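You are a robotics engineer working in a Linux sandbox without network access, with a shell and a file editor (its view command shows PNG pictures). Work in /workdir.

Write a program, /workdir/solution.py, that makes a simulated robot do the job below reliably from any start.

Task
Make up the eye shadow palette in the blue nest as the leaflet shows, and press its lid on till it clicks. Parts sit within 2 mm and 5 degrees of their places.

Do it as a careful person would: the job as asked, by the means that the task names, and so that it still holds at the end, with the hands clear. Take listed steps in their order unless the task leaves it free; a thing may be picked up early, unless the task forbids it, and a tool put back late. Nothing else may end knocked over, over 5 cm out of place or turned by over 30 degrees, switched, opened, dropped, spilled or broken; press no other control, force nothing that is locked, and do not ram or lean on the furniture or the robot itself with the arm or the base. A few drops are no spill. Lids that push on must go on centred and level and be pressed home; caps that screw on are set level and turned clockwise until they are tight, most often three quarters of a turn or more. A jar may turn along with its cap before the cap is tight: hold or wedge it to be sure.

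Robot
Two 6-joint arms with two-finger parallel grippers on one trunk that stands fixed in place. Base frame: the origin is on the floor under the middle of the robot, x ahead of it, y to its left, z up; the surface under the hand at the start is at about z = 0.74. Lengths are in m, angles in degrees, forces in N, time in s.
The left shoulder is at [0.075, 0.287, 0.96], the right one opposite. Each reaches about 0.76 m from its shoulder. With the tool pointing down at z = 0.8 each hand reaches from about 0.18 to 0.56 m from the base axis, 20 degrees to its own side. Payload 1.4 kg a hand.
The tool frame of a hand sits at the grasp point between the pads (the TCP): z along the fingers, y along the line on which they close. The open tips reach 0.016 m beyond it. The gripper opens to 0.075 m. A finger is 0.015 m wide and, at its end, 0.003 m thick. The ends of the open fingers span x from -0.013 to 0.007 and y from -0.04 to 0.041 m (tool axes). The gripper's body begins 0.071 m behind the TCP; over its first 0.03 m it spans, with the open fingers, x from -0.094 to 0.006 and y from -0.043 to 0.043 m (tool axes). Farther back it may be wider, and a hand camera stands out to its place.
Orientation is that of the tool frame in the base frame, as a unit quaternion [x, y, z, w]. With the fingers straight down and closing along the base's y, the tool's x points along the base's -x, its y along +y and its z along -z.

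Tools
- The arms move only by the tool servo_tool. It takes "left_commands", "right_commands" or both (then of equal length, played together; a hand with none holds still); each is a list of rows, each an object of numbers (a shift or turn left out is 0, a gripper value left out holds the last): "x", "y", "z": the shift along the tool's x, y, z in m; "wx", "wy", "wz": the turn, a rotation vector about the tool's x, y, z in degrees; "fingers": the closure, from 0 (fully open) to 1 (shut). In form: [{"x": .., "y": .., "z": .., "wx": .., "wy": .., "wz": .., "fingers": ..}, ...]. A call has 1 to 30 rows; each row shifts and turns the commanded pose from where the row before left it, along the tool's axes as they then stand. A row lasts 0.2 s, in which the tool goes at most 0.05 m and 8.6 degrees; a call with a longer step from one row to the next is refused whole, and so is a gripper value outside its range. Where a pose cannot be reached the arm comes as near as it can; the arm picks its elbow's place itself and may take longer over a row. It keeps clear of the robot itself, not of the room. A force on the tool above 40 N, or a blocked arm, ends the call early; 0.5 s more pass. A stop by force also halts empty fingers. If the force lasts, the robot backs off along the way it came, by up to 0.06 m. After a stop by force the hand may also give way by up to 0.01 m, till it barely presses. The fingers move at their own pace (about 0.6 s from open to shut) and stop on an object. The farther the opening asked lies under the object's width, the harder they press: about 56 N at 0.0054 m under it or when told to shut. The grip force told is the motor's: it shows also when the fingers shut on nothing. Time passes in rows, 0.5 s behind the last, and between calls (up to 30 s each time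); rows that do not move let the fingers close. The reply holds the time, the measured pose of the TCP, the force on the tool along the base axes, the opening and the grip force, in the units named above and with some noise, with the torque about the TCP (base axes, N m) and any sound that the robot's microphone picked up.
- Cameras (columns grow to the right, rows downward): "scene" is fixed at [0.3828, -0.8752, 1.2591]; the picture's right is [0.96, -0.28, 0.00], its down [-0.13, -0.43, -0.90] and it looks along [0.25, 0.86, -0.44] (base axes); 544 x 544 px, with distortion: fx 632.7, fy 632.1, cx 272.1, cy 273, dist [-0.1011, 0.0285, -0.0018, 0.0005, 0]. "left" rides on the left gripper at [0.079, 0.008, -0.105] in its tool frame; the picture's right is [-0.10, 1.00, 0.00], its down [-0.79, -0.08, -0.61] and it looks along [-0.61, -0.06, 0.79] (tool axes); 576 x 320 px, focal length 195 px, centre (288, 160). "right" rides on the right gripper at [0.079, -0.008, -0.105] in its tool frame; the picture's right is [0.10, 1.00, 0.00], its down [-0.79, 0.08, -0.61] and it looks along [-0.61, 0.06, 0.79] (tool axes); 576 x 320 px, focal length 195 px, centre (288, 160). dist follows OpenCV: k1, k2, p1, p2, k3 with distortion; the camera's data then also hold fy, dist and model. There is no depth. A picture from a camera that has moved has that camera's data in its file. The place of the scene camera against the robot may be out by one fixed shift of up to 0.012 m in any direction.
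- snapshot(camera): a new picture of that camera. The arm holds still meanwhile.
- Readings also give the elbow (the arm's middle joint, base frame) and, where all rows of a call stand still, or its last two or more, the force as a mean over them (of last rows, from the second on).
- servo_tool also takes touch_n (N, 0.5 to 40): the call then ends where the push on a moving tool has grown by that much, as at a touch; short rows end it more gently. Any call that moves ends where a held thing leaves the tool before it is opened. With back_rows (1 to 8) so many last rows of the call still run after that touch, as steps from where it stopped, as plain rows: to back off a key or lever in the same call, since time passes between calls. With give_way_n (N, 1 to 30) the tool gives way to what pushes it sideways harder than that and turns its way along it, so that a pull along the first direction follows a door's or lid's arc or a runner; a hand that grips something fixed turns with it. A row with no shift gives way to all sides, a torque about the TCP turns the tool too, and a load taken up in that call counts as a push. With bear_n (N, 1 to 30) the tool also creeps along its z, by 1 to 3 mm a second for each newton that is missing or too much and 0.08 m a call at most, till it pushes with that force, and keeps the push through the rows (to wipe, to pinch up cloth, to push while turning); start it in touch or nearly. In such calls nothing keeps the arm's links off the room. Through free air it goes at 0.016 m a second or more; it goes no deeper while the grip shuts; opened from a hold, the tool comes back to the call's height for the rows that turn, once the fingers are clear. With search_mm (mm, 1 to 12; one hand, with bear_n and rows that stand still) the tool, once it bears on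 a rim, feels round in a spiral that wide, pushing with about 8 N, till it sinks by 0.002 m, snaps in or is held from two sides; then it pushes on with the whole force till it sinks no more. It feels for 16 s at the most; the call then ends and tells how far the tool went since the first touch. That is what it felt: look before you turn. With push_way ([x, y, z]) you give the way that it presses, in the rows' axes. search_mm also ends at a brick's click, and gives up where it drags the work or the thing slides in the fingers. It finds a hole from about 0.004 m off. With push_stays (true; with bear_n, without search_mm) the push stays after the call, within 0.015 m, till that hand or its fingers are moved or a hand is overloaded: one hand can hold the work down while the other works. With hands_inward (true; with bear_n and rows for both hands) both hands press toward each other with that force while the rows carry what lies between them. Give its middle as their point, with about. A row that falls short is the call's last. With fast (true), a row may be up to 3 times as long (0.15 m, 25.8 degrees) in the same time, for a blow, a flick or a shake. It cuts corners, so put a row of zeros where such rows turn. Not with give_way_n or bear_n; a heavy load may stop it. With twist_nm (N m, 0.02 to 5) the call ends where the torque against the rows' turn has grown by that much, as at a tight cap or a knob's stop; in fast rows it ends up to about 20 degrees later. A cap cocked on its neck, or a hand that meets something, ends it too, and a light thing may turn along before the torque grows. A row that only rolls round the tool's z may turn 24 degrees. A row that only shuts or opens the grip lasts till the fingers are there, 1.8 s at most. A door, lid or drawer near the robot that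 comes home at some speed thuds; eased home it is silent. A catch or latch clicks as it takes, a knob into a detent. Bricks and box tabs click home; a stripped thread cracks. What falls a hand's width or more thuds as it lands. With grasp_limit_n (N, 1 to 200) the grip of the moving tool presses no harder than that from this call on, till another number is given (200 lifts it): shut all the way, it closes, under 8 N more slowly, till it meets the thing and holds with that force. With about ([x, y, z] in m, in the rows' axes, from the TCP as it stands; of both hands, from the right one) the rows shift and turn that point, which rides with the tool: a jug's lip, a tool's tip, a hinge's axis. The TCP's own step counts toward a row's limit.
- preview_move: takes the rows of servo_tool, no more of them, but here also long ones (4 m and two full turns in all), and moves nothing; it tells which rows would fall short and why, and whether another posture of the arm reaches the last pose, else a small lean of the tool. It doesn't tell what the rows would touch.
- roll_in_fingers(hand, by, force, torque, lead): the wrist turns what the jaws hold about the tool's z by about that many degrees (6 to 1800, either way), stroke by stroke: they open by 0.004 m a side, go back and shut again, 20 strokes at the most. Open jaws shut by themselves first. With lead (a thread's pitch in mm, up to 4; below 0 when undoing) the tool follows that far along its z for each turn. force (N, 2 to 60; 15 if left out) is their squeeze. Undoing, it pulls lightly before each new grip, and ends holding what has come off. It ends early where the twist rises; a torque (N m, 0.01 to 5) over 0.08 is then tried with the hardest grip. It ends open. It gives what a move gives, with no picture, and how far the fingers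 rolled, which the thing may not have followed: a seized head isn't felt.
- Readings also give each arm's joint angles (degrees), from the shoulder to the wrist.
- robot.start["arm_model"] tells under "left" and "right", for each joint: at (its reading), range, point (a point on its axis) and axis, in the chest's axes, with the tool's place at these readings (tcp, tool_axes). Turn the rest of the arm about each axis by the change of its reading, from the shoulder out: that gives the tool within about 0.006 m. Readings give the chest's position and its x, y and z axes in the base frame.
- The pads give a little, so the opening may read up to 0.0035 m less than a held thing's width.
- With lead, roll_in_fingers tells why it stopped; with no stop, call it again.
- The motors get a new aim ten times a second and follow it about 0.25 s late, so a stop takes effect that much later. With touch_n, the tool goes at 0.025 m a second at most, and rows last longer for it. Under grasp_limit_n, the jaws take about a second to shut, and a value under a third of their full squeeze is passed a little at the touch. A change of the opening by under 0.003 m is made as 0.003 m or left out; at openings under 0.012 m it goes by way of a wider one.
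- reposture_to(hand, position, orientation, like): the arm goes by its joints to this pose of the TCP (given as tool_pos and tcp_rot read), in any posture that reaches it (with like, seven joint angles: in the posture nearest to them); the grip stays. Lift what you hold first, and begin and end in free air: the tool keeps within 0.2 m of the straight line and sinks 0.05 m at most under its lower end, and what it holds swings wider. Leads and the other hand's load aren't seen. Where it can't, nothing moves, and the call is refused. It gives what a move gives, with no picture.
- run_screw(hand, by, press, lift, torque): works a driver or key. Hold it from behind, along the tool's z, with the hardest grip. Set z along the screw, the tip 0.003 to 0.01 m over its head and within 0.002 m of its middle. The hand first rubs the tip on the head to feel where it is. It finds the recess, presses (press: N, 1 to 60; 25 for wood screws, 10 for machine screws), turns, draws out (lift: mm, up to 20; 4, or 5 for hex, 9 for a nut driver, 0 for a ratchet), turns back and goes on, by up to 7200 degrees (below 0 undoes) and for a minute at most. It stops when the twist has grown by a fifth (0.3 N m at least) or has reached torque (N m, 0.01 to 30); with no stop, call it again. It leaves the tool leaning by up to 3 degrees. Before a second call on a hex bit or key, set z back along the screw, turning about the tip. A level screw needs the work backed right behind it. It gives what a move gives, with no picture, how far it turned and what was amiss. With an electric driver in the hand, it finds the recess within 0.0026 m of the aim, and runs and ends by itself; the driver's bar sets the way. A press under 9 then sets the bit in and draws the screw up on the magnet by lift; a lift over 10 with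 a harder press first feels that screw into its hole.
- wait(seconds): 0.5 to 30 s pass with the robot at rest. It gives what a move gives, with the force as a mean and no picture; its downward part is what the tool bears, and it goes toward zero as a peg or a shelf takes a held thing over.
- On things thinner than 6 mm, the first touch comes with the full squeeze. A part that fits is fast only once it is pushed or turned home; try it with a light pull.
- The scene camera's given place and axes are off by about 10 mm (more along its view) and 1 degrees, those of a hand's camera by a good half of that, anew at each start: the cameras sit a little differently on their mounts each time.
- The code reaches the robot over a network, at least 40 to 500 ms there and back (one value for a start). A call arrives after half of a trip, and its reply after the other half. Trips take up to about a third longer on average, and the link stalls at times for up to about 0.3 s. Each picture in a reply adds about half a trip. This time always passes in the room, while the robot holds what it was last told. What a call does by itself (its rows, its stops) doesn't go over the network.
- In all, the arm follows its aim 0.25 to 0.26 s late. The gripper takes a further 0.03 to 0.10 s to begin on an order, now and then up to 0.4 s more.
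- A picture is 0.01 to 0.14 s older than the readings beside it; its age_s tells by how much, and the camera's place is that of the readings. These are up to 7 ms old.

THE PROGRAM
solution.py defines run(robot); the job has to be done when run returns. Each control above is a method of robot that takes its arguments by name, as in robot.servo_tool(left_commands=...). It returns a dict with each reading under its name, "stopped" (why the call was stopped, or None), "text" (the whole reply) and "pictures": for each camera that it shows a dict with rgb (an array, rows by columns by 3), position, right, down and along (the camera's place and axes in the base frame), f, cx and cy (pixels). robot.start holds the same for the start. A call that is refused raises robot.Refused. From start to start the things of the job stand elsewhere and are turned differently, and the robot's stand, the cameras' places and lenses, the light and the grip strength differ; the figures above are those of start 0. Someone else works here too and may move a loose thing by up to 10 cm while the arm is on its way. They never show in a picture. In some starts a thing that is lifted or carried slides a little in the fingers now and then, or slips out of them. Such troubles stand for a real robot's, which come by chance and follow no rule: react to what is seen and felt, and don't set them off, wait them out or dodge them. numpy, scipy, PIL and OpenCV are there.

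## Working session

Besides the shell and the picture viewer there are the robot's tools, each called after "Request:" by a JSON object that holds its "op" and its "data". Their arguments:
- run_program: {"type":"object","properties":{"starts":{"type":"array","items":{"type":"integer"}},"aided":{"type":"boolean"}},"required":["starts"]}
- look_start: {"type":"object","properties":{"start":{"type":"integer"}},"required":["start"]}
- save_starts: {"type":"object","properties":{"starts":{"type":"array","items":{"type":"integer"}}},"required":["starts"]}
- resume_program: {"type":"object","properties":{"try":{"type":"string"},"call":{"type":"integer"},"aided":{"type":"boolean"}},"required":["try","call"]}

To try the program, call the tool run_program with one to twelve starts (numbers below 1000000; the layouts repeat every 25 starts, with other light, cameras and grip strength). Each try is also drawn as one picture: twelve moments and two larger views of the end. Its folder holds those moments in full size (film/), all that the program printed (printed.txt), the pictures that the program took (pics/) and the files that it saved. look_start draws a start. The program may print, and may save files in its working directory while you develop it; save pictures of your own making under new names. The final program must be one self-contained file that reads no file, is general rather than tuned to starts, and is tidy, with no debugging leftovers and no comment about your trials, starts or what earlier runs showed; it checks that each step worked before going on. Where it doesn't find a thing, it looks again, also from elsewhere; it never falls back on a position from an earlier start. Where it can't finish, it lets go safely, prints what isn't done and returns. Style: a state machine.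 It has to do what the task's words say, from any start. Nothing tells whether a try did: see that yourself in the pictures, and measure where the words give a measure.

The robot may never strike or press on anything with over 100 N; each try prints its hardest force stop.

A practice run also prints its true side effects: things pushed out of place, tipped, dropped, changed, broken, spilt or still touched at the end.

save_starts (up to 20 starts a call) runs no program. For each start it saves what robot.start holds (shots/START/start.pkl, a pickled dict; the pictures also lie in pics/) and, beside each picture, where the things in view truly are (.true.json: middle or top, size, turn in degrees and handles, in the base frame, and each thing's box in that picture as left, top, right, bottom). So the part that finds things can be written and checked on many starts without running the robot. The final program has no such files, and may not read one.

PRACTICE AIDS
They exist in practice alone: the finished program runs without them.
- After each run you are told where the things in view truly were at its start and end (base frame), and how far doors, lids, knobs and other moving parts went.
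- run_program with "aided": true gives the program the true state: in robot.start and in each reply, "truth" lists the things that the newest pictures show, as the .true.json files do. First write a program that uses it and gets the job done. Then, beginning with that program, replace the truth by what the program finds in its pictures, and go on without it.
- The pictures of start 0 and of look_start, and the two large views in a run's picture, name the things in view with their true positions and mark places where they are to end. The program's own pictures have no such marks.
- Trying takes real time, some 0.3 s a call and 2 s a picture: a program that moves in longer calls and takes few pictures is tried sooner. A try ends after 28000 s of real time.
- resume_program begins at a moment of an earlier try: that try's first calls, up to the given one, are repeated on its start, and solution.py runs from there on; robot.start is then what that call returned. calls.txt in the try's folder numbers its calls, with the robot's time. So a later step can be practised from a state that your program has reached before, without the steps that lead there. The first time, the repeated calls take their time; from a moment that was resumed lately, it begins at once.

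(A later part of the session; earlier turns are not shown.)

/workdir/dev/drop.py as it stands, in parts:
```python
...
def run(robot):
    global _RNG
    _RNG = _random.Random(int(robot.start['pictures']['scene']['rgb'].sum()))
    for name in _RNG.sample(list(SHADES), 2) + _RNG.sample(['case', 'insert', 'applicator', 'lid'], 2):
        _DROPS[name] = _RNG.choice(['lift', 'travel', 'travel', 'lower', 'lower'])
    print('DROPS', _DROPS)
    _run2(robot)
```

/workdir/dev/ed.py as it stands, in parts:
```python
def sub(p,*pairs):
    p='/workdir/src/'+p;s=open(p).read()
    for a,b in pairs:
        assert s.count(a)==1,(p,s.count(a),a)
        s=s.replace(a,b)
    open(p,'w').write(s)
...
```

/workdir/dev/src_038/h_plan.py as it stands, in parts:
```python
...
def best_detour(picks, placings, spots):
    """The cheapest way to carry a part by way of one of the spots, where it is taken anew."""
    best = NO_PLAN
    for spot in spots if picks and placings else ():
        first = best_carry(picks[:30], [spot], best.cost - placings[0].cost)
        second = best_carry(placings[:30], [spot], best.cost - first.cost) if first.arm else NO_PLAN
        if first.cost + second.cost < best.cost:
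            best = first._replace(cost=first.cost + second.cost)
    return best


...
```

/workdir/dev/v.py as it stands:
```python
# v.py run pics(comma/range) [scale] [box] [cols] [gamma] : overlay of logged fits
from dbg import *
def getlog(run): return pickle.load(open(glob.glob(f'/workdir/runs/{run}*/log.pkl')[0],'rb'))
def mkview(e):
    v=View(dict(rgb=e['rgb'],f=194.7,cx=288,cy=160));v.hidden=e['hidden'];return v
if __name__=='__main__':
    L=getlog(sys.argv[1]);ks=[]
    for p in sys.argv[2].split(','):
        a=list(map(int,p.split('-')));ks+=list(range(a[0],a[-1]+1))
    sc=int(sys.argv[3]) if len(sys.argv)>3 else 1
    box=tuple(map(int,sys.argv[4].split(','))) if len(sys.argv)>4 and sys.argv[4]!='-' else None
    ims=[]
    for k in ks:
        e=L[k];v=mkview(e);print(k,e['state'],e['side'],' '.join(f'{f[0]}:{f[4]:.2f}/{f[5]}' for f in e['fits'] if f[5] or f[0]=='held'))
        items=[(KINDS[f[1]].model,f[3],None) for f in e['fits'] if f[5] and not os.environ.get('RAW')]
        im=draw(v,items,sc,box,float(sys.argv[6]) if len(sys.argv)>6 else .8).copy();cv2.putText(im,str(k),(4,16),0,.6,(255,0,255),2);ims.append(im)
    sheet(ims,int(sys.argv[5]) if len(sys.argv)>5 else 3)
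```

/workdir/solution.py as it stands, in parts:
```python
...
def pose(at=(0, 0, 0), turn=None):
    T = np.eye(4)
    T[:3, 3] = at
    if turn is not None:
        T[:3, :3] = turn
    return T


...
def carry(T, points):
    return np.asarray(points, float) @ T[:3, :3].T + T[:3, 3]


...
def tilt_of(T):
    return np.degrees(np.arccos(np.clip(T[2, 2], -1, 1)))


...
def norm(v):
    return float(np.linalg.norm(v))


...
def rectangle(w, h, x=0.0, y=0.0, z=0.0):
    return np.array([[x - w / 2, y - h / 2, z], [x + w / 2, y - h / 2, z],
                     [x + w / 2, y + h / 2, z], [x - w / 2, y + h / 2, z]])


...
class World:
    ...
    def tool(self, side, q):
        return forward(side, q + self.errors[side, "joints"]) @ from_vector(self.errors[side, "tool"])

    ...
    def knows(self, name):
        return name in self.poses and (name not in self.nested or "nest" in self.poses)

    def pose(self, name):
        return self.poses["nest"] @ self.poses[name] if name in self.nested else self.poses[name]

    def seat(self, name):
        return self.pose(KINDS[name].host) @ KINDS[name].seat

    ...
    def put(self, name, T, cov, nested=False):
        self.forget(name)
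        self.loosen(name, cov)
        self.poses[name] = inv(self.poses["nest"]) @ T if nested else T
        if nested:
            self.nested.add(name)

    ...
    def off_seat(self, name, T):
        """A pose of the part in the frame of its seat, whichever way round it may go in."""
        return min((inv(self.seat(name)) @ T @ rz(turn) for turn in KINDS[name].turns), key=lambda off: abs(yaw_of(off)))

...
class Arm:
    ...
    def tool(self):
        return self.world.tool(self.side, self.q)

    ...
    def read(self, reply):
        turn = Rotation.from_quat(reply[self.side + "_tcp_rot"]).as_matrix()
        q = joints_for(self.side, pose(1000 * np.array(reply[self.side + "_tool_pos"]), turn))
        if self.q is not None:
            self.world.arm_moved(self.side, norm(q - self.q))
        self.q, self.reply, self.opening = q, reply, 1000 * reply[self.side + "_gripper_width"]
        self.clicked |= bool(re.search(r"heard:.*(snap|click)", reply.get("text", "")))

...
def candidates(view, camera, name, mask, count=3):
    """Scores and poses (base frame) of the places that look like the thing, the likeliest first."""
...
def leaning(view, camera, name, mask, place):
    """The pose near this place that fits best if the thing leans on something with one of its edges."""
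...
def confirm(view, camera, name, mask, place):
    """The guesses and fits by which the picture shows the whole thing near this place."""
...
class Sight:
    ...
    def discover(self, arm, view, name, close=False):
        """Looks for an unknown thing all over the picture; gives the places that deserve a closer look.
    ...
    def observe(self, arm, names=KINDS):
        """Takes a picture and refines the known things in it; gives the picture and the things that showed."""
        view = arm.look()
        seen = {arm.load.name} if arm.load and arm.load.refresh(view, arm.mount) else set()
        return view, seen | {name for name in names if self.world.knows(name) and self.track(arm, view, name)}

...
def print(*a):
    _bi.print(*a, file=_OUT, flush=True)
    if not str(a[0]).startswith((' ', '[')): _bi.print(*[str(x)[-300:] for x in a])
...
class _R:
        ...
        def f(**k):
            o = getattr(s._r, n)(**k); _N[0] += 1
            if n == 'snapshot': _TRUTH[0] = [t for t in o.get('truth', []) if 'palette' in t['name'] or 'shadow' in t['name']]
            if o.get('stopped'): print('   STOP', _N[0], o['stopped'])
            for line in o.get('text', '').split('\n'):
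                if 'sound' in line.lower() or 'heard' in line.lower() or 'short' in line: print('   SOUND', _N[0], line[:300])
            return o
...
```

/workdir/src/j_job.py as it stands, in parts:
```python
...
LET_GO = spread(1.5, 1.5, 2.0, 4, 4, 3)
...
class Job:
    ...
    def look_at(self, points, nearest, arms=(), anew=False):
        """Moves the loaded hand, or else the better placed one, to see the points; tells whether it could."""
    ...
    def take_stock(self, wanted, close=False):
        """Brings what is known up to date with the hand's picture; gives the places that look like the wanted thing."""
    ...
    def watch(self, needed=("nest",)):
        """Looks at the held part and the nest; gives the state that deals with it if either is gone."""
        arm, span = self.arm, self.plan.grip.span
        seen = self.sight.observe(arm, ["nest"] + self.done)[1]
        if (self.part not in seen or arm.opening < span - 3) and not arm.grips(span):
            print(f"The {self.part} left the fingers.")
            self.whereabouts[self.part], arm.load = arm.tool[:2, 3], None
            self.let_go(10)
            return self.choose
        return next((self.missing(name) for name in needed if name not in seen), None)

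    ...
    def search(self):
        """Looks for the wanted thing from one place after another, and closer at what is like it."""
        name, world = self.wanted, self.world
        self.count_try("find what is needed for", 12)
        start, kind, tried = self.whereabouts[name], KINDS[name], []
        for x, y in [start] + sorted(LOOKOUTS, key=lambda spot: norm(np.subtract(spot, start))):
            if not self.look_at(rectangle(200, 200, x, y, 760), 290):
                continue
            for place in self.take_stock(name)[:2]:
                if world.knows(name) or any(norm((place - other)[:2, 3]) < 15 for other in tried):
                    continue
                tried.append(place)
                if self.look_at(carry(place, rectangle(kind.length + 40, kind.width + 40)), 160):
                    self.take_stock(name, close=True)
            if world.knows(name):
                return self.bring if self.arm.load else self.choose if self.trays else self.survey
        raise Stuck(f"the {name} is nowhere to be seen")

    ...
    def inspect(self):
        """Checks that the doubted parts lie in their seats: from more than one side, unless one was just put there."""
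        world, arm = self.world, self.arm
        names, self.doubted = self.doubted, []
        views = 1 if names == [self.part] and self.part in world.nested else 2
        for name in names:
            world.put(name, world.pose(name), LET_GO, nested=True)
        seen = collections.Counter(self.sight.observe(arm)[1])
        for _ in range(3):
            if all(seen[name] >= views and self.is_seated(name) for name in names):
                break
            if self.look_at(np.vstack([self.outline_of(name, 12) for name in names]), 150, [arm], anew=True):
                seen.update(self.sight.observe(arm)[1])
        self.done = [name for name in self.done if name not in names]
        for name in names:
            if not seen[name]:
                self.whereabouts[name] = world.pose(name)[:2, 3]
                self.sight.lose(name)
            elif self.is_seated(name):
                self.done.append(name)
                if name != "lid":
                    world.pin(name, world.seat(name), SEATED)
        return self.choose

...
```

```bash
cd /workdir; python - <<'E'
exec(open('/workdir/dev/ed.py').read())
sub('j_job.py',
("            world.put(name, world.pose(name), LET_GO, nested=True)\n",
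 "            world.put(name, world.seat(name) @ world.off_seat(name, world.pose(name)), LET_GO, nested=True)\n"),
("""        seen = self.sight.observe(arm, ["nest"] + self.done)[1]
""","""        view, seen = self.sight.observe(arm, ["nest"] + self.done)
"""),
("""            self.whereabouts[self.part], arm.load = arm.tool[:2, 3], None
""","""            self.whereabouts[self.part], arm.load = arm.tool[:2, 3], None
            self.sight.discover(arm, view, self.part, close=True)
"""),
("""            for place in self.take_stock(name)[:2]:
                if world.knows(name) or any(norm((place - other)[:2, 3]) < 15 for other in tried):
                    continue
                tried.append(place)
                if self.look_at(carry(place, rectangle(kind.length + 40, kind.width + 40)), 160):
                    self.take_stock(name, close=True)
""","""            for place, looks in zip(self.take_stock(name), (3, 1)):
                if any(norm((place - other)[:2, 3]) < 15 for other in tried):
                    continue
                tried.append(place)
                surroundings = carry(place, rectangle(kind.length + 40, kind.width + 40))
                for look in range(looks):
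                    if not world.knows(name) and self.look_at(surroundings, 160, anew=look > 0):
                        self.take_stock(name, close=True)
"""))
sub('h_plan.py',
("""    \"\"\"The cheapest way to carry a part by way of one of the spots, where it is taken anew.\"\"\"
""","""    \"\"\"The cheapest way to carry a part by way of one of the spots, where it is taken anew; not near the trunk, if it can.\"\"\"
"""),
("""        if first.cost + second.cost < best.cost:
            best = first._replace(cost=first.cost + second.cost)
""","""        cost = first.cost + second.cost + max(376 - spot[0, 3], 0) / 16
        if cost < best.cost:
            best = first._replace(cost=cost)
"""))
E
sed -i "s/_RNG.choice(\['lift', 'travel', 'travel', 'lower', 'lower'\])/_RNG.choice(['lift', 'lift', 'travel', 'lower', 'lower', 'land'])/" dev/drop.py
dev/build.sh dev/drop.py && grep -n "looks in zip\|376 -\|world.seat(name) @ world.off_seat\|'land'\]" solution.py; cd dev; python - <<'E'
from v import *
L=getlog('043_start50');e=L[72];v=mkview(e)
for s,p in candidates(v,e['cam'],'pink',v.hidden):
    print(s,p[:3,3],norm((p-e['cam'])[:3,3]))
    q=leaning(v,e['cam'],'pink',v.hidden,p);print(q[:3,3],tilt_of(q),[(f.share,f.count,(e['cam']@f.T)[:3,3],tilt_of(e['cam']@f.T)) for g,f in confirm(v,e['cam'],'pink',v.hidden,q)],[(f.share,f.count,(e['cam']@f.T)[:3,3],tilt_of(e['cam']@f.T)) for g,f in confirm(v,e['cam'],'pink',v.hidden,p)])
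E
```

```text
999:        cost = first.cost + second.cost + max(376 - spot[0, 3], 0) / 16
1359:            for place, looks in zip(self.take_stock(name), (3, 1)):
1552:            world.put(name, world.seat(name) @ world.off_seat(name, world.pose(name)), LET_GO, nested=True)
1686:        _DROPS[name] = _RNG.choice(['lift', 'lift', 'travel', 'lower', 'lower', 'land'])
0.4575846791267395 [428. -36. 760.] 260.91713974524083
[427.65 -38.48 761.24] 12.668411694343643 [(1.0, 16, array([427.7 , -38.61, 761.34]), np.float64(12.568256733193591))] [(1.0, 15, array([426.91, -37.01, 760.18]), np.float64(11.295491300654906))]
0.3990010917186737 [ 526. -172.  760.] 158.9387055005891
[ 526.52 -170.86  757.94] 63.76738508835448 [(1.0, 33, array([ 526.52, -170.93,  758.1 ]), np.float64(63.86430720805789))] []
```

Request:
{"op": "run_program", "data": {"starts": [50,51,57,60,61,62,65,67], "aided": true}}

```text
start 50: the program ran to its end; ended at 402 s after 213 calls; force stops 0; side effects: none; picture: runs/044_start50/film.png
truly, at the start (base frame, m): palette nest middle [0.453, 0.017, 0.748], turned 25.0 degrees; palette case middle [0.41, 0.376, 0.757], turned -88.0 degrees; palette insert middle [0.498, 0.379, 0.757], turned -88.0 degrees; eye shadow pan middle [0.64, -0.218, 0.756], turned -92.0 degrees; eye shadow pan middle [0.638, -0.286, 0.756], turned -92.0 degrees; eye shadow pan middle [0.636, -0.354, 0.756], turned -92.0 degrees; eye shadow pan middle [0.56, -0.216, 0.756], turned -92.0 degrees; eye shadow pan middle [0.558, -0.284, 0.756], turned -92.0 degrees; eye shadow pan middle [0.556, -0.352, 0.756], turned -92.0 degrees; shadow applicator middle [0.473, -0.281, 0.756], turned -92.0 degrees; palette lid middle [0.586, 0.383, 0.757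], turned -88.0 degrees; yellow t-shirt middle [0.31, -0.586, 0.775], its own corners (two of the hem, then the upper outer ends) [[0.305, -0.667, 0.742], [0.287, -0.591, 0.741], [0.408, -0.57, 0.741], [0.237, -0.647, 0.743]], the middle of its top edge [0.362, -0.494, 0.742], 17% lying open; first palette tray middle [0.498, 0.379, 0.75], turned -88.0 degrees; second palette tray middle [0.553, -0.284, 0.746], turned -92.0 degrees
truly, at the end (base frame, m): palette nest middle [0.453, 0.017, 0.748], turned 25.0 degrees; palette case middle [0.45, 0.024, 0.757], turned -154.0 degrees; palette insert middle [0.45, 0.024, 0.761], turned 26.0 degrees; eye shadow pan middle [0.64, -0.218, 0.756], turned -92.0 degrees; eye shadow pan middle [0.389, 0.002, 0.765], turned 26.0 degrees; eye shadow pan middle [0.636, -0.354, 0.756], turned -92.0 degrees; eye shadow pan middle [0.559, -0.195, 0.748], turned 78.0 degrees; eye shadow pan middle [0.558, -0.284, 0.756], turned -92.0 degrees; eye shadow pan middle [0.556, -0.352, 0.756], turned -92.0 degrees; shadow applicator middle [0.473, -0.281, 0.756], turned -92.0 degrees; palette lid middle [0.586, 0.383, 0.757], turned -88.0 degrees; yellow t-shirt middle [0.31, -0.586, 0.775], its own corners (two of the hem, then the upper outer ends) [[0.305, -0.667, 0.742], [0.287, -0.591, 0.741], [0.408, -0.57, 0.741], [0.237, -0.647, 0.743]], the middle of its top edge [0.362, -0.494, 0.742], 17% lying open; first palette tray middle [0.498, 0.379, 0.75], turned -88.0 degrees; second palette tray middle [0.553, -0.284, 0.746], turned -92.0 degrees
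DROPS {'pink': 'travel', 'cream': 'travel', 'lid': 'lower', 'applicator': 'lift'}
DROP cream travel 26 tip [380.    5.7 797.1] c110 p46
The cream left the fingers.
DROP pink travel 3 tip [ 523.5 -165.6  791. ] c177 p70
The pink left the fingers.
Stopped: the pink is nowhere to be seen
Not done: pink, gold, brown, purple, green, applicator, lid, pressing the lid on

start 51: the program ran to its end; ended at 861 s after 400 calls; force stops 0; side effects: none; picture: runs/044_start51/film.png
truly, at the start (base frame, m): palette nest middle [0.409, -0.007, 0.748], turned -50.0 degrees; palette case middle [0.467, 0.409, 0.757], turned -106.0 degrees; palette insert middle [0.552, 0.385, 0.757], turned -106.0 degrees; eye shadow pan middle [0.619, -0.257, 0.756], turned -106.0 degrees; eye shadow pan middle [0.6, -0.322, 0.756], turned -106.0 degrees; eye shadow pan middle [0.581, -0.388, 0.756], turned -106.0 degrees; eye shadow pan middle [0.542, -0.235, 0.756], turned -106.0 degrees; eye shadow pan middle [0.523, -0.301, 0.756], turned -106.0 degrees; eye shadow pan middle [0.505, -0.366, 0.756], turned -106.0 degrees; shadow applicator middle [0.441, -0.277, 0.756], turned -106.0 degrees; palette lid middle [0.636, 0.36, 0.757], turned -106.0 degrees; yellow t-shirt middle [0.31, -0.686, 0.775], its own corners (two of the hem, then the upper outer ends) [[0.305, -0.767, 0.742], [0.287, -0.691, 0.741], [0.408, -0.67, 0.741], [0.237, -0.747, 0.743]], the middle of its top edge [0.362, -0.594, 0.742], 17% lying open; gift box middle [0.19, 0.74, 0.885], turned 0.0 degrees; gift box lid middle [0.19, 0.817, 0.977], turned to 110.0 degrees (shut 0.0, open 115.0); small parcel middle [0.4, 0.8, 0.9], turned 0.0 degrees; first palette tray middle [0.552, 0.385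, 0.75], turned -106.0 degrees
truly, at the end (base frame, m): palette nest middle [0.409, -0.007, 0.748], turned -50.0 degrees; palette case middle [0.414, -0.002, 0.757], turned 130.0 degrees; palette insert middle [0.414, -0.002, 0.761], turned -50.0 degrees; eye shadow pan middle [0.428, -0.008, 0.765], turned -50.0 degrees; eye shadow pan middle [0.378, 0.051, 0.765], turned -50.0 degrees; eye shadow pan middle [0.461, -0.048, 0.765], turned -50.0 degrees; eye shadow pan middle [0.394, 0.032, 0.765], turned 130.0 degrees; eye shadow pan middle [0.444, -0.028, 0.765], turned -50.0 degrees; eye shadow pan middle [0.411, 0.012, 0.765], turned 130.0 degrees; shadow applicator middle [0.402, -0.012, 0.765], turned 130.0 degrees; palette lid middle [0.414, -0.002, 0.767], turned 130.0 degrees; second palette tray middle [0.518, -0.299, 0.746], turned -106.0 degrees; first palette tray middle [0.552, 0.385, 0.75], turned -106.0 degrees; yellow t-shirt middle [0.31, -0.686, 0.775], its own corners (two of the hem, then the upper outer ends) [[0.305, -0.767, 0.742], [0.287, -0.691, 0.741], [0.408, -0.67, 0.741], [0.237, -0.747, 0.743]], the middle of its top edge [0.362, -0.594, 0.742], 17% lying open; gift box middle [0.19, 0.74, 0.885], turned 0.0 degrees; small parcel middle [0.4, 0.8, 0.9], turned 0.0 degrees
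truly, parts that move: gift box lid turns from 0 (shut) to 115 (open) degrees: 110 at the start, 110 to 110 on the way, 110 at the end
DROPS {'brown': 'lower', 'purple': 'travel', 'lid': 'land', 'insert': 'lower'}
DROP insert lower 5 tip [414.9   3.  774.8] c60 p23
The insert left the fingers.
DROP brown lower 1 tip [446.2  -2.4 793.2] c181 p71
The brown left the fingers.
DROP purple travel 17 tip [ 492.7 -122.2  790.2] c262 p99
The purple left the fingers.
DROP lid land 6 tip [414.4 181.4 750.1] c367 p139

start 57: the program ran to its end; ended at 931 s after 490 calls; force stops 0; side effects: none; picture: runs/044_start57/film.png
truly, at the start (base frame, m): palette nest middle [0.477, -0.033, 0.748], turned -149.0 degrees; palette case middle [0.438, 0.382, 0.757], turned -103.0 degrees; palette insert middle [0.524, 0.362, 0.757], turned -103.0 degrees; eye shadow pan middle [0.638, -0.249, 0.756], turned -90.0 degrees; eye shadow pan middle [0.638, -0.317, 0.756], turned -90.0 degrees; eye shadow pan middle [0.638, -0.385, 0.756], turned -90.0 degrees; eye shadow pan middle [0.558, -0.249, 0.756], turned -90.0 degrees; eye shadow pan middle [0.558, -0.317, 0.756], turned -90.0 degrees; eye shadow pan middle [0.558, -0.385, 0.756], turned -90.0 degrees; shadow applicator middle [0.473, -0.317, 0.756], turned -90.0 degrees; palette lid middle [0.61, 0.343, 0.757], turned -103.0 degrees; yellow t-shirt middle [0.31, -0.686, 0.775], its own corners (two of the hem, then the upper outer ends) [[0.305, -0.767, 0.742], [0.287, -0.691, 0.741], [0.408, -0.67, 0.741], [0.237, -0.747, 0.743]], the middle of its top edge [0.362, -0.594, 0.742], 17% lying open; first palette tray middle [0.524, 0.362, 0.75], turned -103.0 degrees; second palette tray middle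 [0.553, -0.317, 0.746], turned -90.0 degrees
truly, at the end (base frame, m): palette nest middle [0.477, -0.033, 0.748], turned -149.0 degrees; palette case middle [0.482, -0.04, 0.757], turned -149.0 degrees; palette insert middle [0.483, -0.04, 0.761], turned -149.0 degrees; eye shadow pan middle [0.475, -0.053, 0.765], turned 31.0 degrees; eye shadow pan middle [0.543, -0.012, 0.765], turned -149.0 degrees; eye shadow pan middle [0.431, -0.08, 0.765], turned 31.0 degrees; eye shadow pan middle [0.52, -0.026, 0.765], turned -149.0 degrees; eye shadow pan middle [0.454, -0.066, 0.765], turned -149.0 degrees; eye shadow pan middle [0.498, -0.039, 0.765], turned -149.0 degrees; shadow applicator middle [0.474, -0.027, 0.765], turned -149.0 degrees; palette lid middle [0.482, -0.04, 0.767], turned -149.0 degrees; first palette tray middle [0.524, 0.362, 0.75], turned -103.0 degrees; second palette tray middle [0.553, -0.317, 0.746], turned -90.0 degrees; yellow t-shirt middle [0.31, -0.686, 0.775], its own corners (two of the hem, then the upper outer ends) [[0.305, -0.767, 0.742], [0.287, -0.691, 0.741], [0.408, -0.67, 0.741], [0.237, -0.747, 0.743]], the middle of its top edge [0.362, -0.594, 0.742], 17% lying open; gift box middle [0.19, 0.74, 0.885], turned 0.0 degrees; small parcel middle [0.4, 0.8, 0.9], turned 0.0 degrees
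truly, parts that move: gift box lid turns from 0 (shut) to 115 (open) degrees: 110 at the start, 110 to 110 on the way, 110 at the end
DROPS {'gold': 'lower', 'pink': 'lift', 'insert': 'lift', 'lid': 'lower'}
DROP insert lift 5 tip [522.8 368.9 788.3] c81 p29
The insert left the fingers.
DROP pink lift 6 tip [ 541.8 -263.7  789.4] c188 p66
The pink left the fingers.
DROP gold lower 6 tip [501.2 -60.6 776.2] c241 p85
The gold left the fingers.
DROP lid lower 2 tip [486.6 -42.6 790.2] c433 p160
The lid left the fingers.

start 60: the program ran to its end; ended at 913 s after 457 calls; force stops 0; side effects: none; picture: runs/044_start60/film.png
truly, at the start (base frame, m): palette nest middle [0.413, -0.019, 0.748], turned -42.0 degrees; palette case middle [0.412, 0.249, 0.757], turned -69.0 degrees; palette insert middle [0.494, 0.28, 0.757], turned -69.0 degrees; eye shadow pan middle [0.642, -0.261, 0.756], turned -92.0 degrees; eye shadow pan middle [0.64, -0.329, 0.756], turned -92.0 degrees; eye shadow pan middle [0.637, -0.397, 0.756], turned -92.0 degrees; eye shadow pan middle [0.562, -0.258, 0.756], turned -92.0 degrees; eye shadow pan middle [0.56, -0.326, 0.756], turned -92.0 degrees; eye shadow pan middle [0.557, -0.394, 0.756], turned -92.0 degrees; shadow applicator middle [0.475, -0.323, 0.756], turned -92.0 degrees; palette lid middle [0.577, 0.312, 0.757], turned -69.0 degrees; yellow t-shirt middle [0.31, -0.686, 0.775], its own corners (two of the hem, then the upper outer ends) [[0.305, -0.767, 0.742], [0.287, -0.691, 0.741], [0.408, -0.67, 0.741], [0.237, -0.747, 0.743]], the middle of its top edge [0.362, -0.594, 0.742], 17% lying open; second palette tray middle [0.555, -0.326, 0.746], turned -92.0 degrees; first palette tray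 middle [0.494, 0.28, 0.75], turned -69.0 degrees
truly, at the end (base frame, m): palette nest middle [0.413, -0.019, 0.748], turned -42.0 degrees; palette case middle [0.419, -0.014, 0.757], turned -42.0 degrees; palette insert middle [0.419, -0.014, 0.761], turned -42.0 degrees; eye shadow pan middle [0.434, -0.017, 0.765], turned -42.0 degrees; eye shadow pan middle [0.375, 0.035, 0.765], turned -42.0 degrees; eye shadow pan middle [0.472, -0.052, 0.765], turned -42.0 degrees; eye shadow pan middle [0.395, 0.017, 0.765], turned 138.0 degrees; eye shadow pan middle [0.453, -0.034, 0.765], turned 137.0 degrees; eye shadow pan middle [0.414, 0.0, 0.765], turned -42.0 degrees; shadow applicator middle [0.409, -0.025, 0.766], turned 138.0 degrees; palette lid middle [0.419, -0.014, 0.767], turned 138.0 degrees; first palette tray middle [0.494, 0.28, 0.75], turned -69.0 degrees; second palette tray middle [0.555, -0.326, 0.746], turned -92.0 degrees; yellow t-shirt middle [0.31, -0.686, 0.775], its own corners (two of the hem, then the upper outer ends) [[0.305, -0.767, 0.742], [0.287, -0.691, 0.741], [0.408, -0.67, 0.741], [0.237, -0.747, 0.743]], the middle of its top edge [0.362, -0.594, 0.742], 17% lying open; gift box middle [0.19, 0.74, 0.885], turned 0.0 degrees; small parcel middle [0.4, 0.8, 0.9], turned 0.0 degrees
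truly, parts that move: gift box lid turns from 0 (shut) to 115 (open) degrees: 110 at the start, 110 to 110 on the way, 110 at the end
DROPS {'pink': 'lift', 'gold': 'lower', 'case': 'lower', 'lid': 'lift'}
DROP case lower 6 tip [398.2 -13.2 768.6] c75 p30
The case left the fingers.
DROP pink lift 4 tip [ 546.  -273.4  779.3] c176 p70
The pink left the fingers.
DROP gold lower 6 tip [413.8   0.2 775.1] c227 p87
The gold left the fingers.
DROP lid lift 6 tip [573.5 285.5 787. ] c414 p159
The lid left the fingers.

start 61: the program ran to its end; ended at 894 s after 479 calls; force stops 0; side effects: none; picture: runs/044_start61/film.png
truly, at the start (base frame, m): palette nest middle [0.426, 0.096, 0.748], turned 151.0 degrees; palette case middle [0.443, 0.456, 0.757], turned -95.0 degrees; palette insert middle [0.53, 0.448, 0.757], turned -95.0 degrees; eye shadow pan middle [0.614, -0.197, 0.756], turned -95.0 degrees; eye shadow pan middle [0.608, -0.264, 0.756], turned -95.0 degrees; eye shadow pan middle [0.601, -0.332, 0.756], turned -95.0 degrees; eye shadow pan middle [0.535, -0.189, 0.756], turned -95.0 degrees; eye shadow pan middle [0.528, -0.257, 0.756], turned -95.0 degrees; eye shadow pan middle [0.522, -0.324, 0.756], turned -95.0 degrees; shadow applicator middle [0.444, -0.249, 0.756], turned -95.0 degrees; palette lid middle [0.618, 0.441, 0.757], turned -95.0 degrees; yellow t-shirt middle [0.31, -0.586, 0.775], its own corners (two of the hem, then the upper outer ends) [[0.305, -0.667, 0.742], [0.287, -0.591, 0.741], [0.408, -0.57, 0.741], [0.237, -0.647, 0.743]], the middle of its top edge [0.362, -0.494, 0.742], 17% lying open; first palette tray middle [0.53, 0.448, 0.75], turned -95.0 degrees; second palette tray middle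 [0.523, -0.256, 0.746], turned -95.0 degrees
truly, at the end (base frame, m): palette nest middle [0.426, 0.096, 0.748], turned 151.0 degrees; palette case middle [0.422, 0.089, 0.757], turned 151.0 degrees; palette insert middle [0.422, 0.088, 0.761], turned 151.0 degrees; eye shadow pan middle [0.407, 0.088, 0.765], turned -29.0 degrees; eye shadow pan middle [0.475, 0.05, 0.765], turned -29.0 degrees; eye shadow pan middle [0.362, 0.113, 0.765], turned -28.0 degrees; eye shadow pan middle [0.453, 0.063, 0.765], turned -29.0 degrees; eye shadow pan middle [0.384, 0.101, 0.766], turned -29.0 degrees; eye shadow pan middle [0.43, 0.075, 0.765], turned -29.0 degrees; shadow applicator middle [0.43, 0.101, 0.766], turned -29.0 degrees; palette lid middle [0.422, 0.089, 0.767], turned 151.0 degrees; yellow t-shirt middle [0.31, -0.586, 0.775], its own corners (two of the hem, then the upper outer ends) [[0.305, -0.667, 0.742], [0.287, -0.591, 0.741], [0.408, -0.57, 0.741], [0.237, -0.647, 0.743]], the middle of its top edge [0.362, -0.494, 0.742], 17% lying open; first palette tray middle [0.53, 0.448, 0.75], turned -95.0 degrees; second palette tray middle [0.524, -0.256, 0.746], turned -95.0 degrees
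DROPS {'pink': 'lower', 'cream': 'lift', 'case': 'lower', 'lid': 'lower'}
DROP case lower 5 tip [412.8  98.4 770.3] c37 p15
The case left the fingers.
DROP cream lift 4 tip [ 604.5 -261.3  781. ] c93 p34
The cream left the fingers.
DROP pink lower 7 tip [449.6  56.2 776.9] c176 p62
The pink left the fingers.
DROP lid lower 6 tip [415.9  98.3 784.7] c435 p158
The lid left the fingers.

start 62: the program ran to its end; ended at 977 s after 531 calls; force stops 1, the hardest at 40 N; side effects: none; picture: runs/044_start62/film.png
truly, at the start (base frame, m): palette nest middle [0.451, -0.094, 0.748], turned 67.0 degrees; palette case middle [0.48, 0.265, 0.757], turned -112.0 degrees; palette insert middle [0.562, 0.231, 0.757], turned -112.0 degrees; eye shadow pan middle [0.6, -0.334, 0.756], turned -84.0 degrees; eye shadow pan middle [0.607, -0.402, 0.756], turned -84.0 degrees; eye shadow pan middle [0.615, -0.469, 0.756], turned -84.0 degrees; eye shadow pan middle [0.52, -0.343, 0.756], turned -84.0 degrees; eye shadow pan middle [0.528, -0.41, 0.756], turned -84.0 degrees; eye shadow pan middle [0.535, -0.478, 0.756], turned -84.0 degrees; shadow applicator middle [0.443, -0.42, 0.756], turned -84.0 degrees; palette lid middle [0.643, 0.198, 0.757], turned -112.0 degrees; yellow t-shirt middle [0.31, -0.736, 0.775], its own corners (two of the hem, then the upper outer ends) [[0.305, -0.817, 0.742], [0.287, -0.741, 0.741], [0.408, -0.72, 0.741], [0.237, -0.797, 0.743]], the middle of its top edge [0.362, -0.644, 0.742], 17% lying open; gift box middle [0.19, 0.69, 0.885], turned 0.0 degrees; small parcel middle [0.4, 0.75, 0.9], turned 0.0 degrees; gift box lid middle [0.19, 0.767, 0.977], turned to 110.0 degrees (shut 0.0, open 115.0); second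 palette tray middle [0.523, -0.411, 0.746], turned -84.0 degrees
truly, at the end (base frame, m): palette nest middle [0.451, -0.094, 0.748], turned 67.0 degrees; palette case middle [0.444, -0.092, 0.757], turned 67.0 degrees; palette insert middle [0.445, -0.092, 0.761], turned 67.0 degrees; eye shadow pan middle [0.443, -0.077, 0.765], turned -113.0 degrees; eye shadow pan middle [0.412, -0.149, 0.765], turned -113.0 degrees; eye shadow pan middle [0.464, -0.03, 0.765], turned -114.0 degrees; eye shadow pan middle [0.423, -0.125, 0.765], turned -113.0 degrees; eye shadow pan middle [0.453, -0.053, 0.765], turned 66.0 degrees; eye shadow pan middle [0.433, -0.101, 0.765], turned 67.0 degrees; shadow applicator middle [0.459, -0.099, 0.765], turned 67.0 degrees; palette lid middle [0.444, -0.092, 0.767], turned -113.0 degrees; second palette tray middle [0.523, -0.411, 0.746], turned -84.0 degrees; gift box middle [0.19, 0.69, 0.885], turned 0.0 degrees; first palette tray middle [0.562, 0.231, 0.75], turned -112.0 degrees; small parcel middle [0.4, 0.75, 0.9], turned 0.0 degrees; yellow t-shirt middle [0.31, -0.736, 0.775], its own corners (two of the hem, then the upper outer ends) [[0.305, -0.817, 0.742], [0.287, -0.741, 0.741], [0.408, -0.72, 0.741], [0.237, -0.797, 0.743]], the middle of its top edge [0.362, -0.644, 0.742], 17% lying open
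truly, parts that move: gift box lid turns from 0 (shut) to 115 (open) degrees: 110 at the start, 110 to 110 on the way, 110 at the end
DROPS {'brown': 'lower', 'gold': 'land', 'insert': 'lower', 'applicator': 'travel'}
DROP insert lower 2 tip [432.4 -98.  774.3] c88 p30
The insert left the fingers.
DROP gold land 2 tip [412.2 -90.6 774.6] c209 p78
The gold left the fingers.
DROP brown lower 8 tip [423.3 -66.  778.9] c276 p102
The brown left the fingers.
DROP applicator travel 24 tip [ 476.8 -196.7  797. ] c429 p157
The applicator left the fingers.

start 65: the program ran to its end; ended at 1081 s after 556 calls; force stops 0; side effects: none; picture: runs/044_start65/film.png
truly, at the start (base frame, m): palette nest middle [0.479, 0.05, 0.748], turned -113.0 degrees; palette case middle [0.444, 0.373, 0.757], turned -105.0 degrees; palette insert middle [0.529, 0.351, 0.757], turned -105.0 degrees; eye shadow pan middle [0.632, -0.269, 0.756], turned -100.0 degrees; eye shadow pan middle [0.62, -0.336, 0.756], turned -100.0 degrees; eye shadow pan middle [0.608, -0.403, 0.756], turned -100.0 degrees; eye shadow pan middle [0.553, -0.256, 0.756], turned -100.0 degrees; eye shadow pan middle [0.541, -0.323, 0.756], turned -100.0 degrees; eye shadow pan middle [0.53, -0.39, 0.756], turned -100.0 degrees; shadow applicator middle [0.458, -0.308, 0.756], turned -100.0 degrees; palette lid middle [0.614, 0.329, 0.757], turned -105.0 degrees; yellow t-shirt middle [0.31, -0.686, 0.775], its own corners (two of the hem, then the upper outer ends) [[0.305, -0.767, 0.742], [0.287, -0.691, 0.741], [0.408, -0.67, 0.741], [0.237, -0.747, 0.743]], the middle of its top edge [0.362, -0.594, 0.742], 17% lying open; gift box middle [0.19, 0.74, 0.885], turned 0.0 degrees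; first palette tray middle [0.529, 0.351, 0.75], turned -105.0 degrees; gift box lid middle [0.19, 0.817, 0.977], turned to 110.0 degrees (shut 0.0, open 115.0); small parcel middle [0.4, 0.8, 0.9], turned 0.0 degrees
truly, at the end (base frame, m): palette nest middle [0.479, 0.051, 0.748], turned -113.0 degrees; palette case middle [0.486, 0.047, 0.757], turned 67.0 degrees; palette insert middle [0.487, 0.046, 0.761], turned -113.0 degrees; eye shadow pan middle [0.488, 0.031, 0.765], turned -113.0 degrees; eye shadow pan middle [0.518, 0.103, 0.766], turned 67.0 degrees; eye shadow pan middle [0.468, -0.017, 0.765], turned -113.0 degrees; eye shadow pan middle [0.508, 0.079, 0.766], turned 67.0 degrees; eye shadow pan middle [0.478, 0.008, 0.765], turned -113.0 degrees; eye shadow pan middle [0.498, 0.055, 0.765], turned 67.0 degrees; shadow applicator middle [0.472, 0.052, 0.766], turned -113.0 degrees; palette lid middle [0.486, 0.047, 0.767], turned -113.0 degrees; second palette tray middle [0.537, -0.322, 0.746], turned -100.0 degrees; first palette tray middle [0.529, 0.351, 0.75], turned -105.0 degrees; yellow t-shirt middle [0.31, -0.686, 0.775], its own corners (two of the hem, then the upper outer ends) [[0.305, -0.767, 0.742], [0.287, -0.691, 0.741], [0.408, -0.67, 0.741], [0.237, -0.747, 0.743]], the middle of its top edge [0.362, -0.594, 0.742], 17% lying open; gift box middle [0.19, 0.74, 0.885], turned 0.0 degrees; small parcel middle [0.4, 0.8, 0.9], turned 0.0 degrees
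truly, parts that move: gift box lid turns from 0 (shut) to 115 (open) degrees: 110 at the start, 110 to 110 on the way, 110 at the end
DROPS {'gold': 'lift', 'brown': 'lower', 'lid': 'lower', 'applicator': 'lower'}
DROP gold lift 5 tip [ 510.3 -397.9  785.1] c206 p73
The gold left the fingers.
DROP brown lower 6 tip [494.3  21.3 778.3] c288 p100
The brown left the fingers.
DROP applicator lower 5 tip [457.   51.5 779.2] c424 p151
The applicator left the fingers.
DROP lid lower 6 tip [488.5  48.6 784.8] c507 p179
The lid left the fingers.

start 67: the program ran to its end; ended at 1736 s after 850 calls; force stops 0; side effects: none; picture: runs/044_start67/film.png
truly, at the start (base frame, m): palette nest middle [0.444, 0.046, 0.748], turned -25.0 degrees; palette case middle [0.413, 0.355, 0.757], turned -74.0 degrees; palette insert middle [0.497, 0.38, 0.757], turned -74.0 degrees; eye shadow pan middle [0.622, -0.211, 0.756], turned -88.0 degrees; eye shadow pan middle [0.624, -0.279, 0.756], turned -88.0 degrees; eye shadow pan middle [0.626, -0.347, 0.756], turned -88.0 degrees; eye shadow pan middle [0.542, -0.214, 0.756], turned -88.0 degrees; eye shadow pan middle [0.544, -0.282, 0.756], turned -88.0 degrees; eye shadow pan middle [0.546, -0.35, 0.756], turned -88.0 degrees; shadow applicator middle [0.459, -0.284, 0.756], turned -88.0 degrees; palette lid middle [0.582, 0.405, 0.757], turned -74.0 degrees; yellow t-shirt middle [0.31, -0.586, 0.775], its own corners (two of the hem, then the upper outer ends) [[0.305, -0.667, 0.742], [0.287, -0.591, 0.741], [0.408, -0.57, 0.741], [0.237, -0.647, 0.743]], the middle of its top edge [0.362, -0.494, 0.742], 17% lying open; first palette tray middle [0.497, 0.38, 0.75], turned -74.0 degrees; second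 palette tray middle [0.539, -0.282, 0.746], turned -88.0 degrees
truly, at the end (base frame, m): palette nest middle [0.444, 0.046, 0.748], turned -25.0 degrees; palette case middle [0.448, 0.053, 0.757], turned 155.0 degrees; palette insert middle [0.448, 0.054, 0.761], turned -25.0 degrees; eye shadow pan middle [0.462, 0.055, 0.765], turned -25.0 degrees; eye shadow pan middle [0.392, 0.087, 0.765], turned -25.0 degrees; eye shadow pan middle [0.51, 0.032, 0.765], turned -25.0 degrees; eye shadow pan middle [0.416, 0.077, 0.765], turned -25.0 degrees; eye shadow pan middle [0.486, 0.044, 0.765], turned 155.0 degrees; eye shadow pan middle [0.439, 0.066, 0.765], turned 155.0 degrees; shadow applicator middle [0.442, 0.039, 0.765], turned 155.0 degrees; palette lid middle [0.448, 0.053, 0.767], turned 155.0 degrees; yellow t-shirt middle [0.31, -0.586, 0.775], its own corners (two of the hem, then the upper outer ends) [[0.305, -0.667, 0.742], [0.287, -0.591, 0.741], [0.408, -0.57, 0.741], [0.237, -0.647, 0.743]], the middle of its top edge [0.362, -0.494, 0.742], 17% lying open; first palette tray middle [0.497, 0.38, 0.75], turned -74.0 degrees; second palette tray middle [0.539, -0.282, 0.746], turned -88.0 degrees
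DROPS {'green': 'lift', 'gold': 'land', 'case': 'lower', 'insert': 'lower'}
DROP case lower 1 tip [434.9  59.  778.5] c49 p19
The case left the fingers.
DROP insert lower 4 tip [431.6  58.9 778. ] c111 p42
The insert left the fingers.
DROP gold land 6 tip [442.2  84.1 768.7] c233 p88
The gold left the fingers.
The purple left the fingers.
DROP green lift 6 tip [ 614.1 -349.   789.4] c482 p185
The green left the fingers.
```

```bash
cd /workdir; python dev/stat.py 044 | grep -v "^   "; cd dev; RAW=1 python v.py 044_start50 70,71,72,73 1 - 2 1.0; sed -n '/DROP green/,$p' ../runs/044_start67/dev.txt | cut -c1-100 | awk '/down/{if(d++<3)print;next}{d=0;print}' | grep -v "hover\|over  " | head -120
```

```text
044_start50 None:S4 case: inse:S1 crea:A3o7g3P1d3 pink:S1
044_start51 None:S4 case: inse:S2o2 crea:o2 pink:o4d2 gold: brow:A3o4g4P1d2I2 purp:A2o2g2 gree: appl:S1 lid:A2o2g2P1 None:
044_start57 None:S4 case:A2o2g2P1 inse:S1A2o4g2 crea:A2o5g2P1d2 pink:A2o4g3d2 gold:A3o3g3P1d3 brow:o3d2 purp:d2 gree:o2d2 appl:S1 lid:A2o2g2d8I2 None:
044_start60 None:S4 case: inse:S1 crea:A2o3 pink:A2o3g2 gold:A3o3g3P1 brow:o3 purp: gree:o4d4 appl:S1 lid:A2o2g2d4 None:
044_start61 None:S4 case: inse:S1 crea:A2o4g3 pink:A4o10g5P2d2 gold: brow:o4g2d2 purp:o2 gree:o5g2 appl:S1A2o2g2P1d2 lid:A2o3g2d2I2 None:
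044_start62 None:S3 case:A2o3g3P1d2 inse:S2A2o4g2I2 crea: pink:o2d2 gold:A3o3g3P1d2 brow:A3o3g3P1d2 purp:o2d3 gree:o9g3d2 appl:S1A2o3g2d3 lid:A2o2g2P1d2 None:
044_start65 None:S4 case: inse:S1 crea:A2o6g3P1 pink:A2o4g3P1 gold:A3o6g4P1 brow:A3o4g3P1d2 purp:d2 gree:o3d2 appl:S1A3o4g4P1 lid:S1A2o3g2d3I2 None:
044_start67 None:S4 case:S1A6o5g4P1d21I4 inse:S4A3o4g3I3 crea:S1o2d2I2 pink:S1d2I2 gold:S1A3o4g3P1d3I2 brow:S1o2d3I2 purp:S1A4o6g4P1d19I3 gree:A3o4g3P1d17I2 appl:d2 lid:o3d2 None:
70 bring pink right held:0.00/0 held:0.00/0 nest:0.87/134 case:1.00/30 insert:0.97/60 cream:1.00/18
71 search pink right nest:0.96/290 case:1.00/38 insert:1.00/173 gold:1.00/18 brown:1.00/9 purple:1.00/16 applicator:0.93/47
72 search pink right nest:0.96/229 case:1.00/26 insert:1.00/131 gold:1.00/21 brown:1.00/10 purple:1.00/18 green:1.00/12
73 search pink right cream:0.76/16
DROP green lift 6 tip [ 614.1 -349.   789.4] c482 p185
The green left the fingers.
  plan right 21 True (270, 22, 0, 0) [505.   34.9]
[approach green c487 p186]
  felt 15.7 0.3
  off [-1.4  0.7 -0.5  0.   0.  -0.2]
[grasp green c496 p190]
  width 19.8 37.9
  rise [1.7 0.6 0.8]
[bring green c501 p191]
  in hand [ 1.9 -0.   0.  -0.1  0.4  0.2]
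  gauge [-0.6 17.4  5.   0.1 -0.2  0.4]
  down  [ 2.7  2.2  4.5  0.5 -0.4 -0.2] 4.7 [-0.1 -1.3 -0.2]
  down  [ 3.1  2.6  3.4  0.5 -0.4 -0.1] 3.6 [-1.1 -2.  -0.2]
  down  [-0.4  0.5  4.9  0.5 -0.2 -0. ] 5.0 [-1.9 -2.9 -0.2]
  gauge [-1.  14.8  3.4  0.5 -0.2  0.1]
  down  [ 0.3  0.6  4.   0.3 -0.3  0. ] 4.1 [-1.5 -3.2 -0.1]
  down  [ 0.4  1.1  4.8  0.2 -0.2  0.1] 4.8 [-1.6 -3.1 -0.1]
  down  [-0.9 -0.1  2.7  0.4 -0.1  0. ] 2.8 [-1.6 -3.6 -0.2]
[put_aside green c539 p210]
  spot [408. -60.] 60
[inspect green c545 p212]
  lies  case [-0.1  0.2  0.2  2.5  1.1  0.4]
  lies  case [-0.3 -0.   0.4  3.   0.6  0.3]
  lies  insert [-1.  -1.  -0.4 -2.5 -0.6 -0.3]
  lies  cream [ 0.2  0.5 -1.3  1.1 -0.4  0.2]
  lies  pink [-0.1 -0.1 -1.3 -1.7 -0.8  0. ]
  lies  gold [-0.6 -0.3 -1.1 -1.7 -0.2  0.1]
  lies  brown [-0.6  0.  -0.8 -2.1 -0.7  0.1]
  lies  purple [-0.5  0.  -0.8 -2.7 -0.3 -0.4]
  plan left 0 True (0, 0, 0, 14) [443.6  55.4]
[approach case c552 p216]
  off [-0.3  0.8  1.  -0.3  0.5 -0.3]
[grasp case c560 p219]
  width 55.1 39.4
  rise [ 1.3  1.1 -1.5]
[bring case c566 p220]
  in hand [ 0.9  0.1 -1.5  0.2 -0.4  0.4]
  down  [-0.5  0.8  3.4 -0.2  0.2  0.1] 3.8 [0. 0. 0.]
  down  [-0.4  0.8  3.4 -0.1  0.2 -0.1] 3.7 [ 0.3 -0.  -0. ]
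  down  [-0.4  0.8  3.6  0.2  0.1  0.1] 3.8 [0.4 0.  0.1]
[put_aside case c619 p238]
  spot [ 280. -120.] -60
[inspect case c626 p240]
  plan left 0 True (0, 0, 0, 14) [442.6  55.7]
[approach case c634 p244]
[search case c637 p245]
  plan left 5 True (180, 0, 0, 30) [442.1  55.2]
[approach case c668 p258]
  off [-1.6 -0.8  0.   0.   0.4  0.2]
[grasp case c676 p261]
  width 55.1 40.1
  rise [ 1.3 -2.  -0.7]
[bring case c681 p262]
  in hand [-1.2  0.2 -0.2  0.7 -0.3 -0.5]
  down  [-0.4  1.1  3.1  0.6 -0.3  0.2] 3.8 [0. 0. 0.]
  down  [0.3 0.1 0.4 0.7 0.4 0. ] 1.3 [-0.2 -0.4 -0.1]
[inspect case c693 p267]
  lies  case [-0.4  0.5  0.1  1.7  0.6  0.1]
  lies  case [-0.2  0.3 -0.7  0.6  0.4  0. ]
  lies  case [-0.2  0.3 -0.7  0.6  0.4  0. ]
  plan left 0 True (0, 0, 0, 14) [441.7  55.3]
[approach insert c696 p269]
[search insert c699 p270]
[inspect insert c704 p272]
  lies  insert [-0.4 -0.9  0.2  2.5  0.   0.1]
  lies  insert [-0.4 -0.9  0.2  2.5  0.   0.1]
[search cream c707 p274]
[inspect cream c712 p276]
  lies  cream [ 0.6 -0.7 -2.1  0.   1.4  0.2]
  lies  cream [ 0.6 -0.7 -2.1  0.   1.4  0.2]
[search pink c715 p278]
[inspect pink c719 p280]
  lies  pink [ 0.1 -0.  -1.6 -0.1  0.5  0.4]
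  lies  pink [ 0.1 -0.  -1.6 -0.1  0.5  0.4]
[search gold c722 p282]
[inspect gold c726 p284]
  lies  gold [-0.4  0.2 -1.3  0.3  0.5  0.4]
  lies  gold [-0.4  0.2 -1.3  0.3  0.5  0.4]
[search brown c729 p286]
[inspect brown c733 p288]
  lies  brown [-0.5  0.3 -0.9 -0.  -0.2  0.2]
  lies  brown [-0.5  0.3 -0.9 -0.  -0.2  0.2]
[search purple c736 p290]
[inspect purple c740 p292]
  lies  purple [-0.3  0.4 -0.5 -1.2 -0.3 -0.1]
  lies  purple [-0.3  0.4 -0.5 -1.2 -0.3 -0.1]
  plan left 9 True (180, 16, 0, 0) [503.1  34. ]
[approach green c744 p294]
  felt 7.1 -0.1
  off [-0.1  0.9 -1.1 -0.2  0.2 -0.1]
  off [-0.2  1.2 -1.1  0.1  0.1  0.1]
[grasp green c755 p299]
  width 25.0 40.0
  rise [ 1.4 -1.3 -0.7]
[bring green c760 p300]
  in hand [ 0.9  0.  -1.   0.  -0.2 -0.3]
  gauge [ 1.5 18.7  4.  -0.  -0.8  0.1]
  down  [ 0.3  2.7  3.1 -0.1 -0.7  0.2] 3.2 [-0.8 -1.4  0.1]
  down  [ 0.8  1.7  3.   0.1 -0.7  0.2] 3.1 [-1.  -2.3 -0. ]
  down  [ 0.1 -1.   2.2  0.1 -0.5  0.1] 2.3 [-1.3 -2.7 -0.1]
[inspect green c774 p306]
  lies  green [-0.2  0.  -0.4 -0.1  0.3 -0. ]
  lies  green [-0.2  0.  -0.4 -0.1  0.3 -0. ]
  plan right 1 True (0, 8, 0, 0) [434.4  39.6]
[approach applicator c775 p307]
  felt 15.5 0.2
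  off [-0.6 -0.2 -0.5 -0.2 -0.  -0.2]
[grasp applicator c785 p311]
  width 6.8 51.4
  rise [1.2 0.4 0.3]
[bring applicator c790 p312]
  in hand [ 0.7 -0.   0.2  0.   0.8 -0.2]
  gauge [-2.1 -6.7  4.2  0.1 -0.1  0.3]
  down  [ 1.2  2.1  3.7  0.5 -0.1 -0.2] 3.8 [ 0.6  0.7 -0.2]
  down  [ 0.9 -0.2  0.   0.2 -0.2  0.1] 0.2 [ 0.1 -0.4 -0.1]
[inspect applicator c802 p317]
  lies  cream [ 0.9  0.3 -0.2  1.5  0.3 -0.3]
  lies  pink [ 0.6  0.3 -0.7  0.6  0.6  0.2]
  lies  gold [-0.1  0.6 -0.9  0.2  0.4 -0. ]
```

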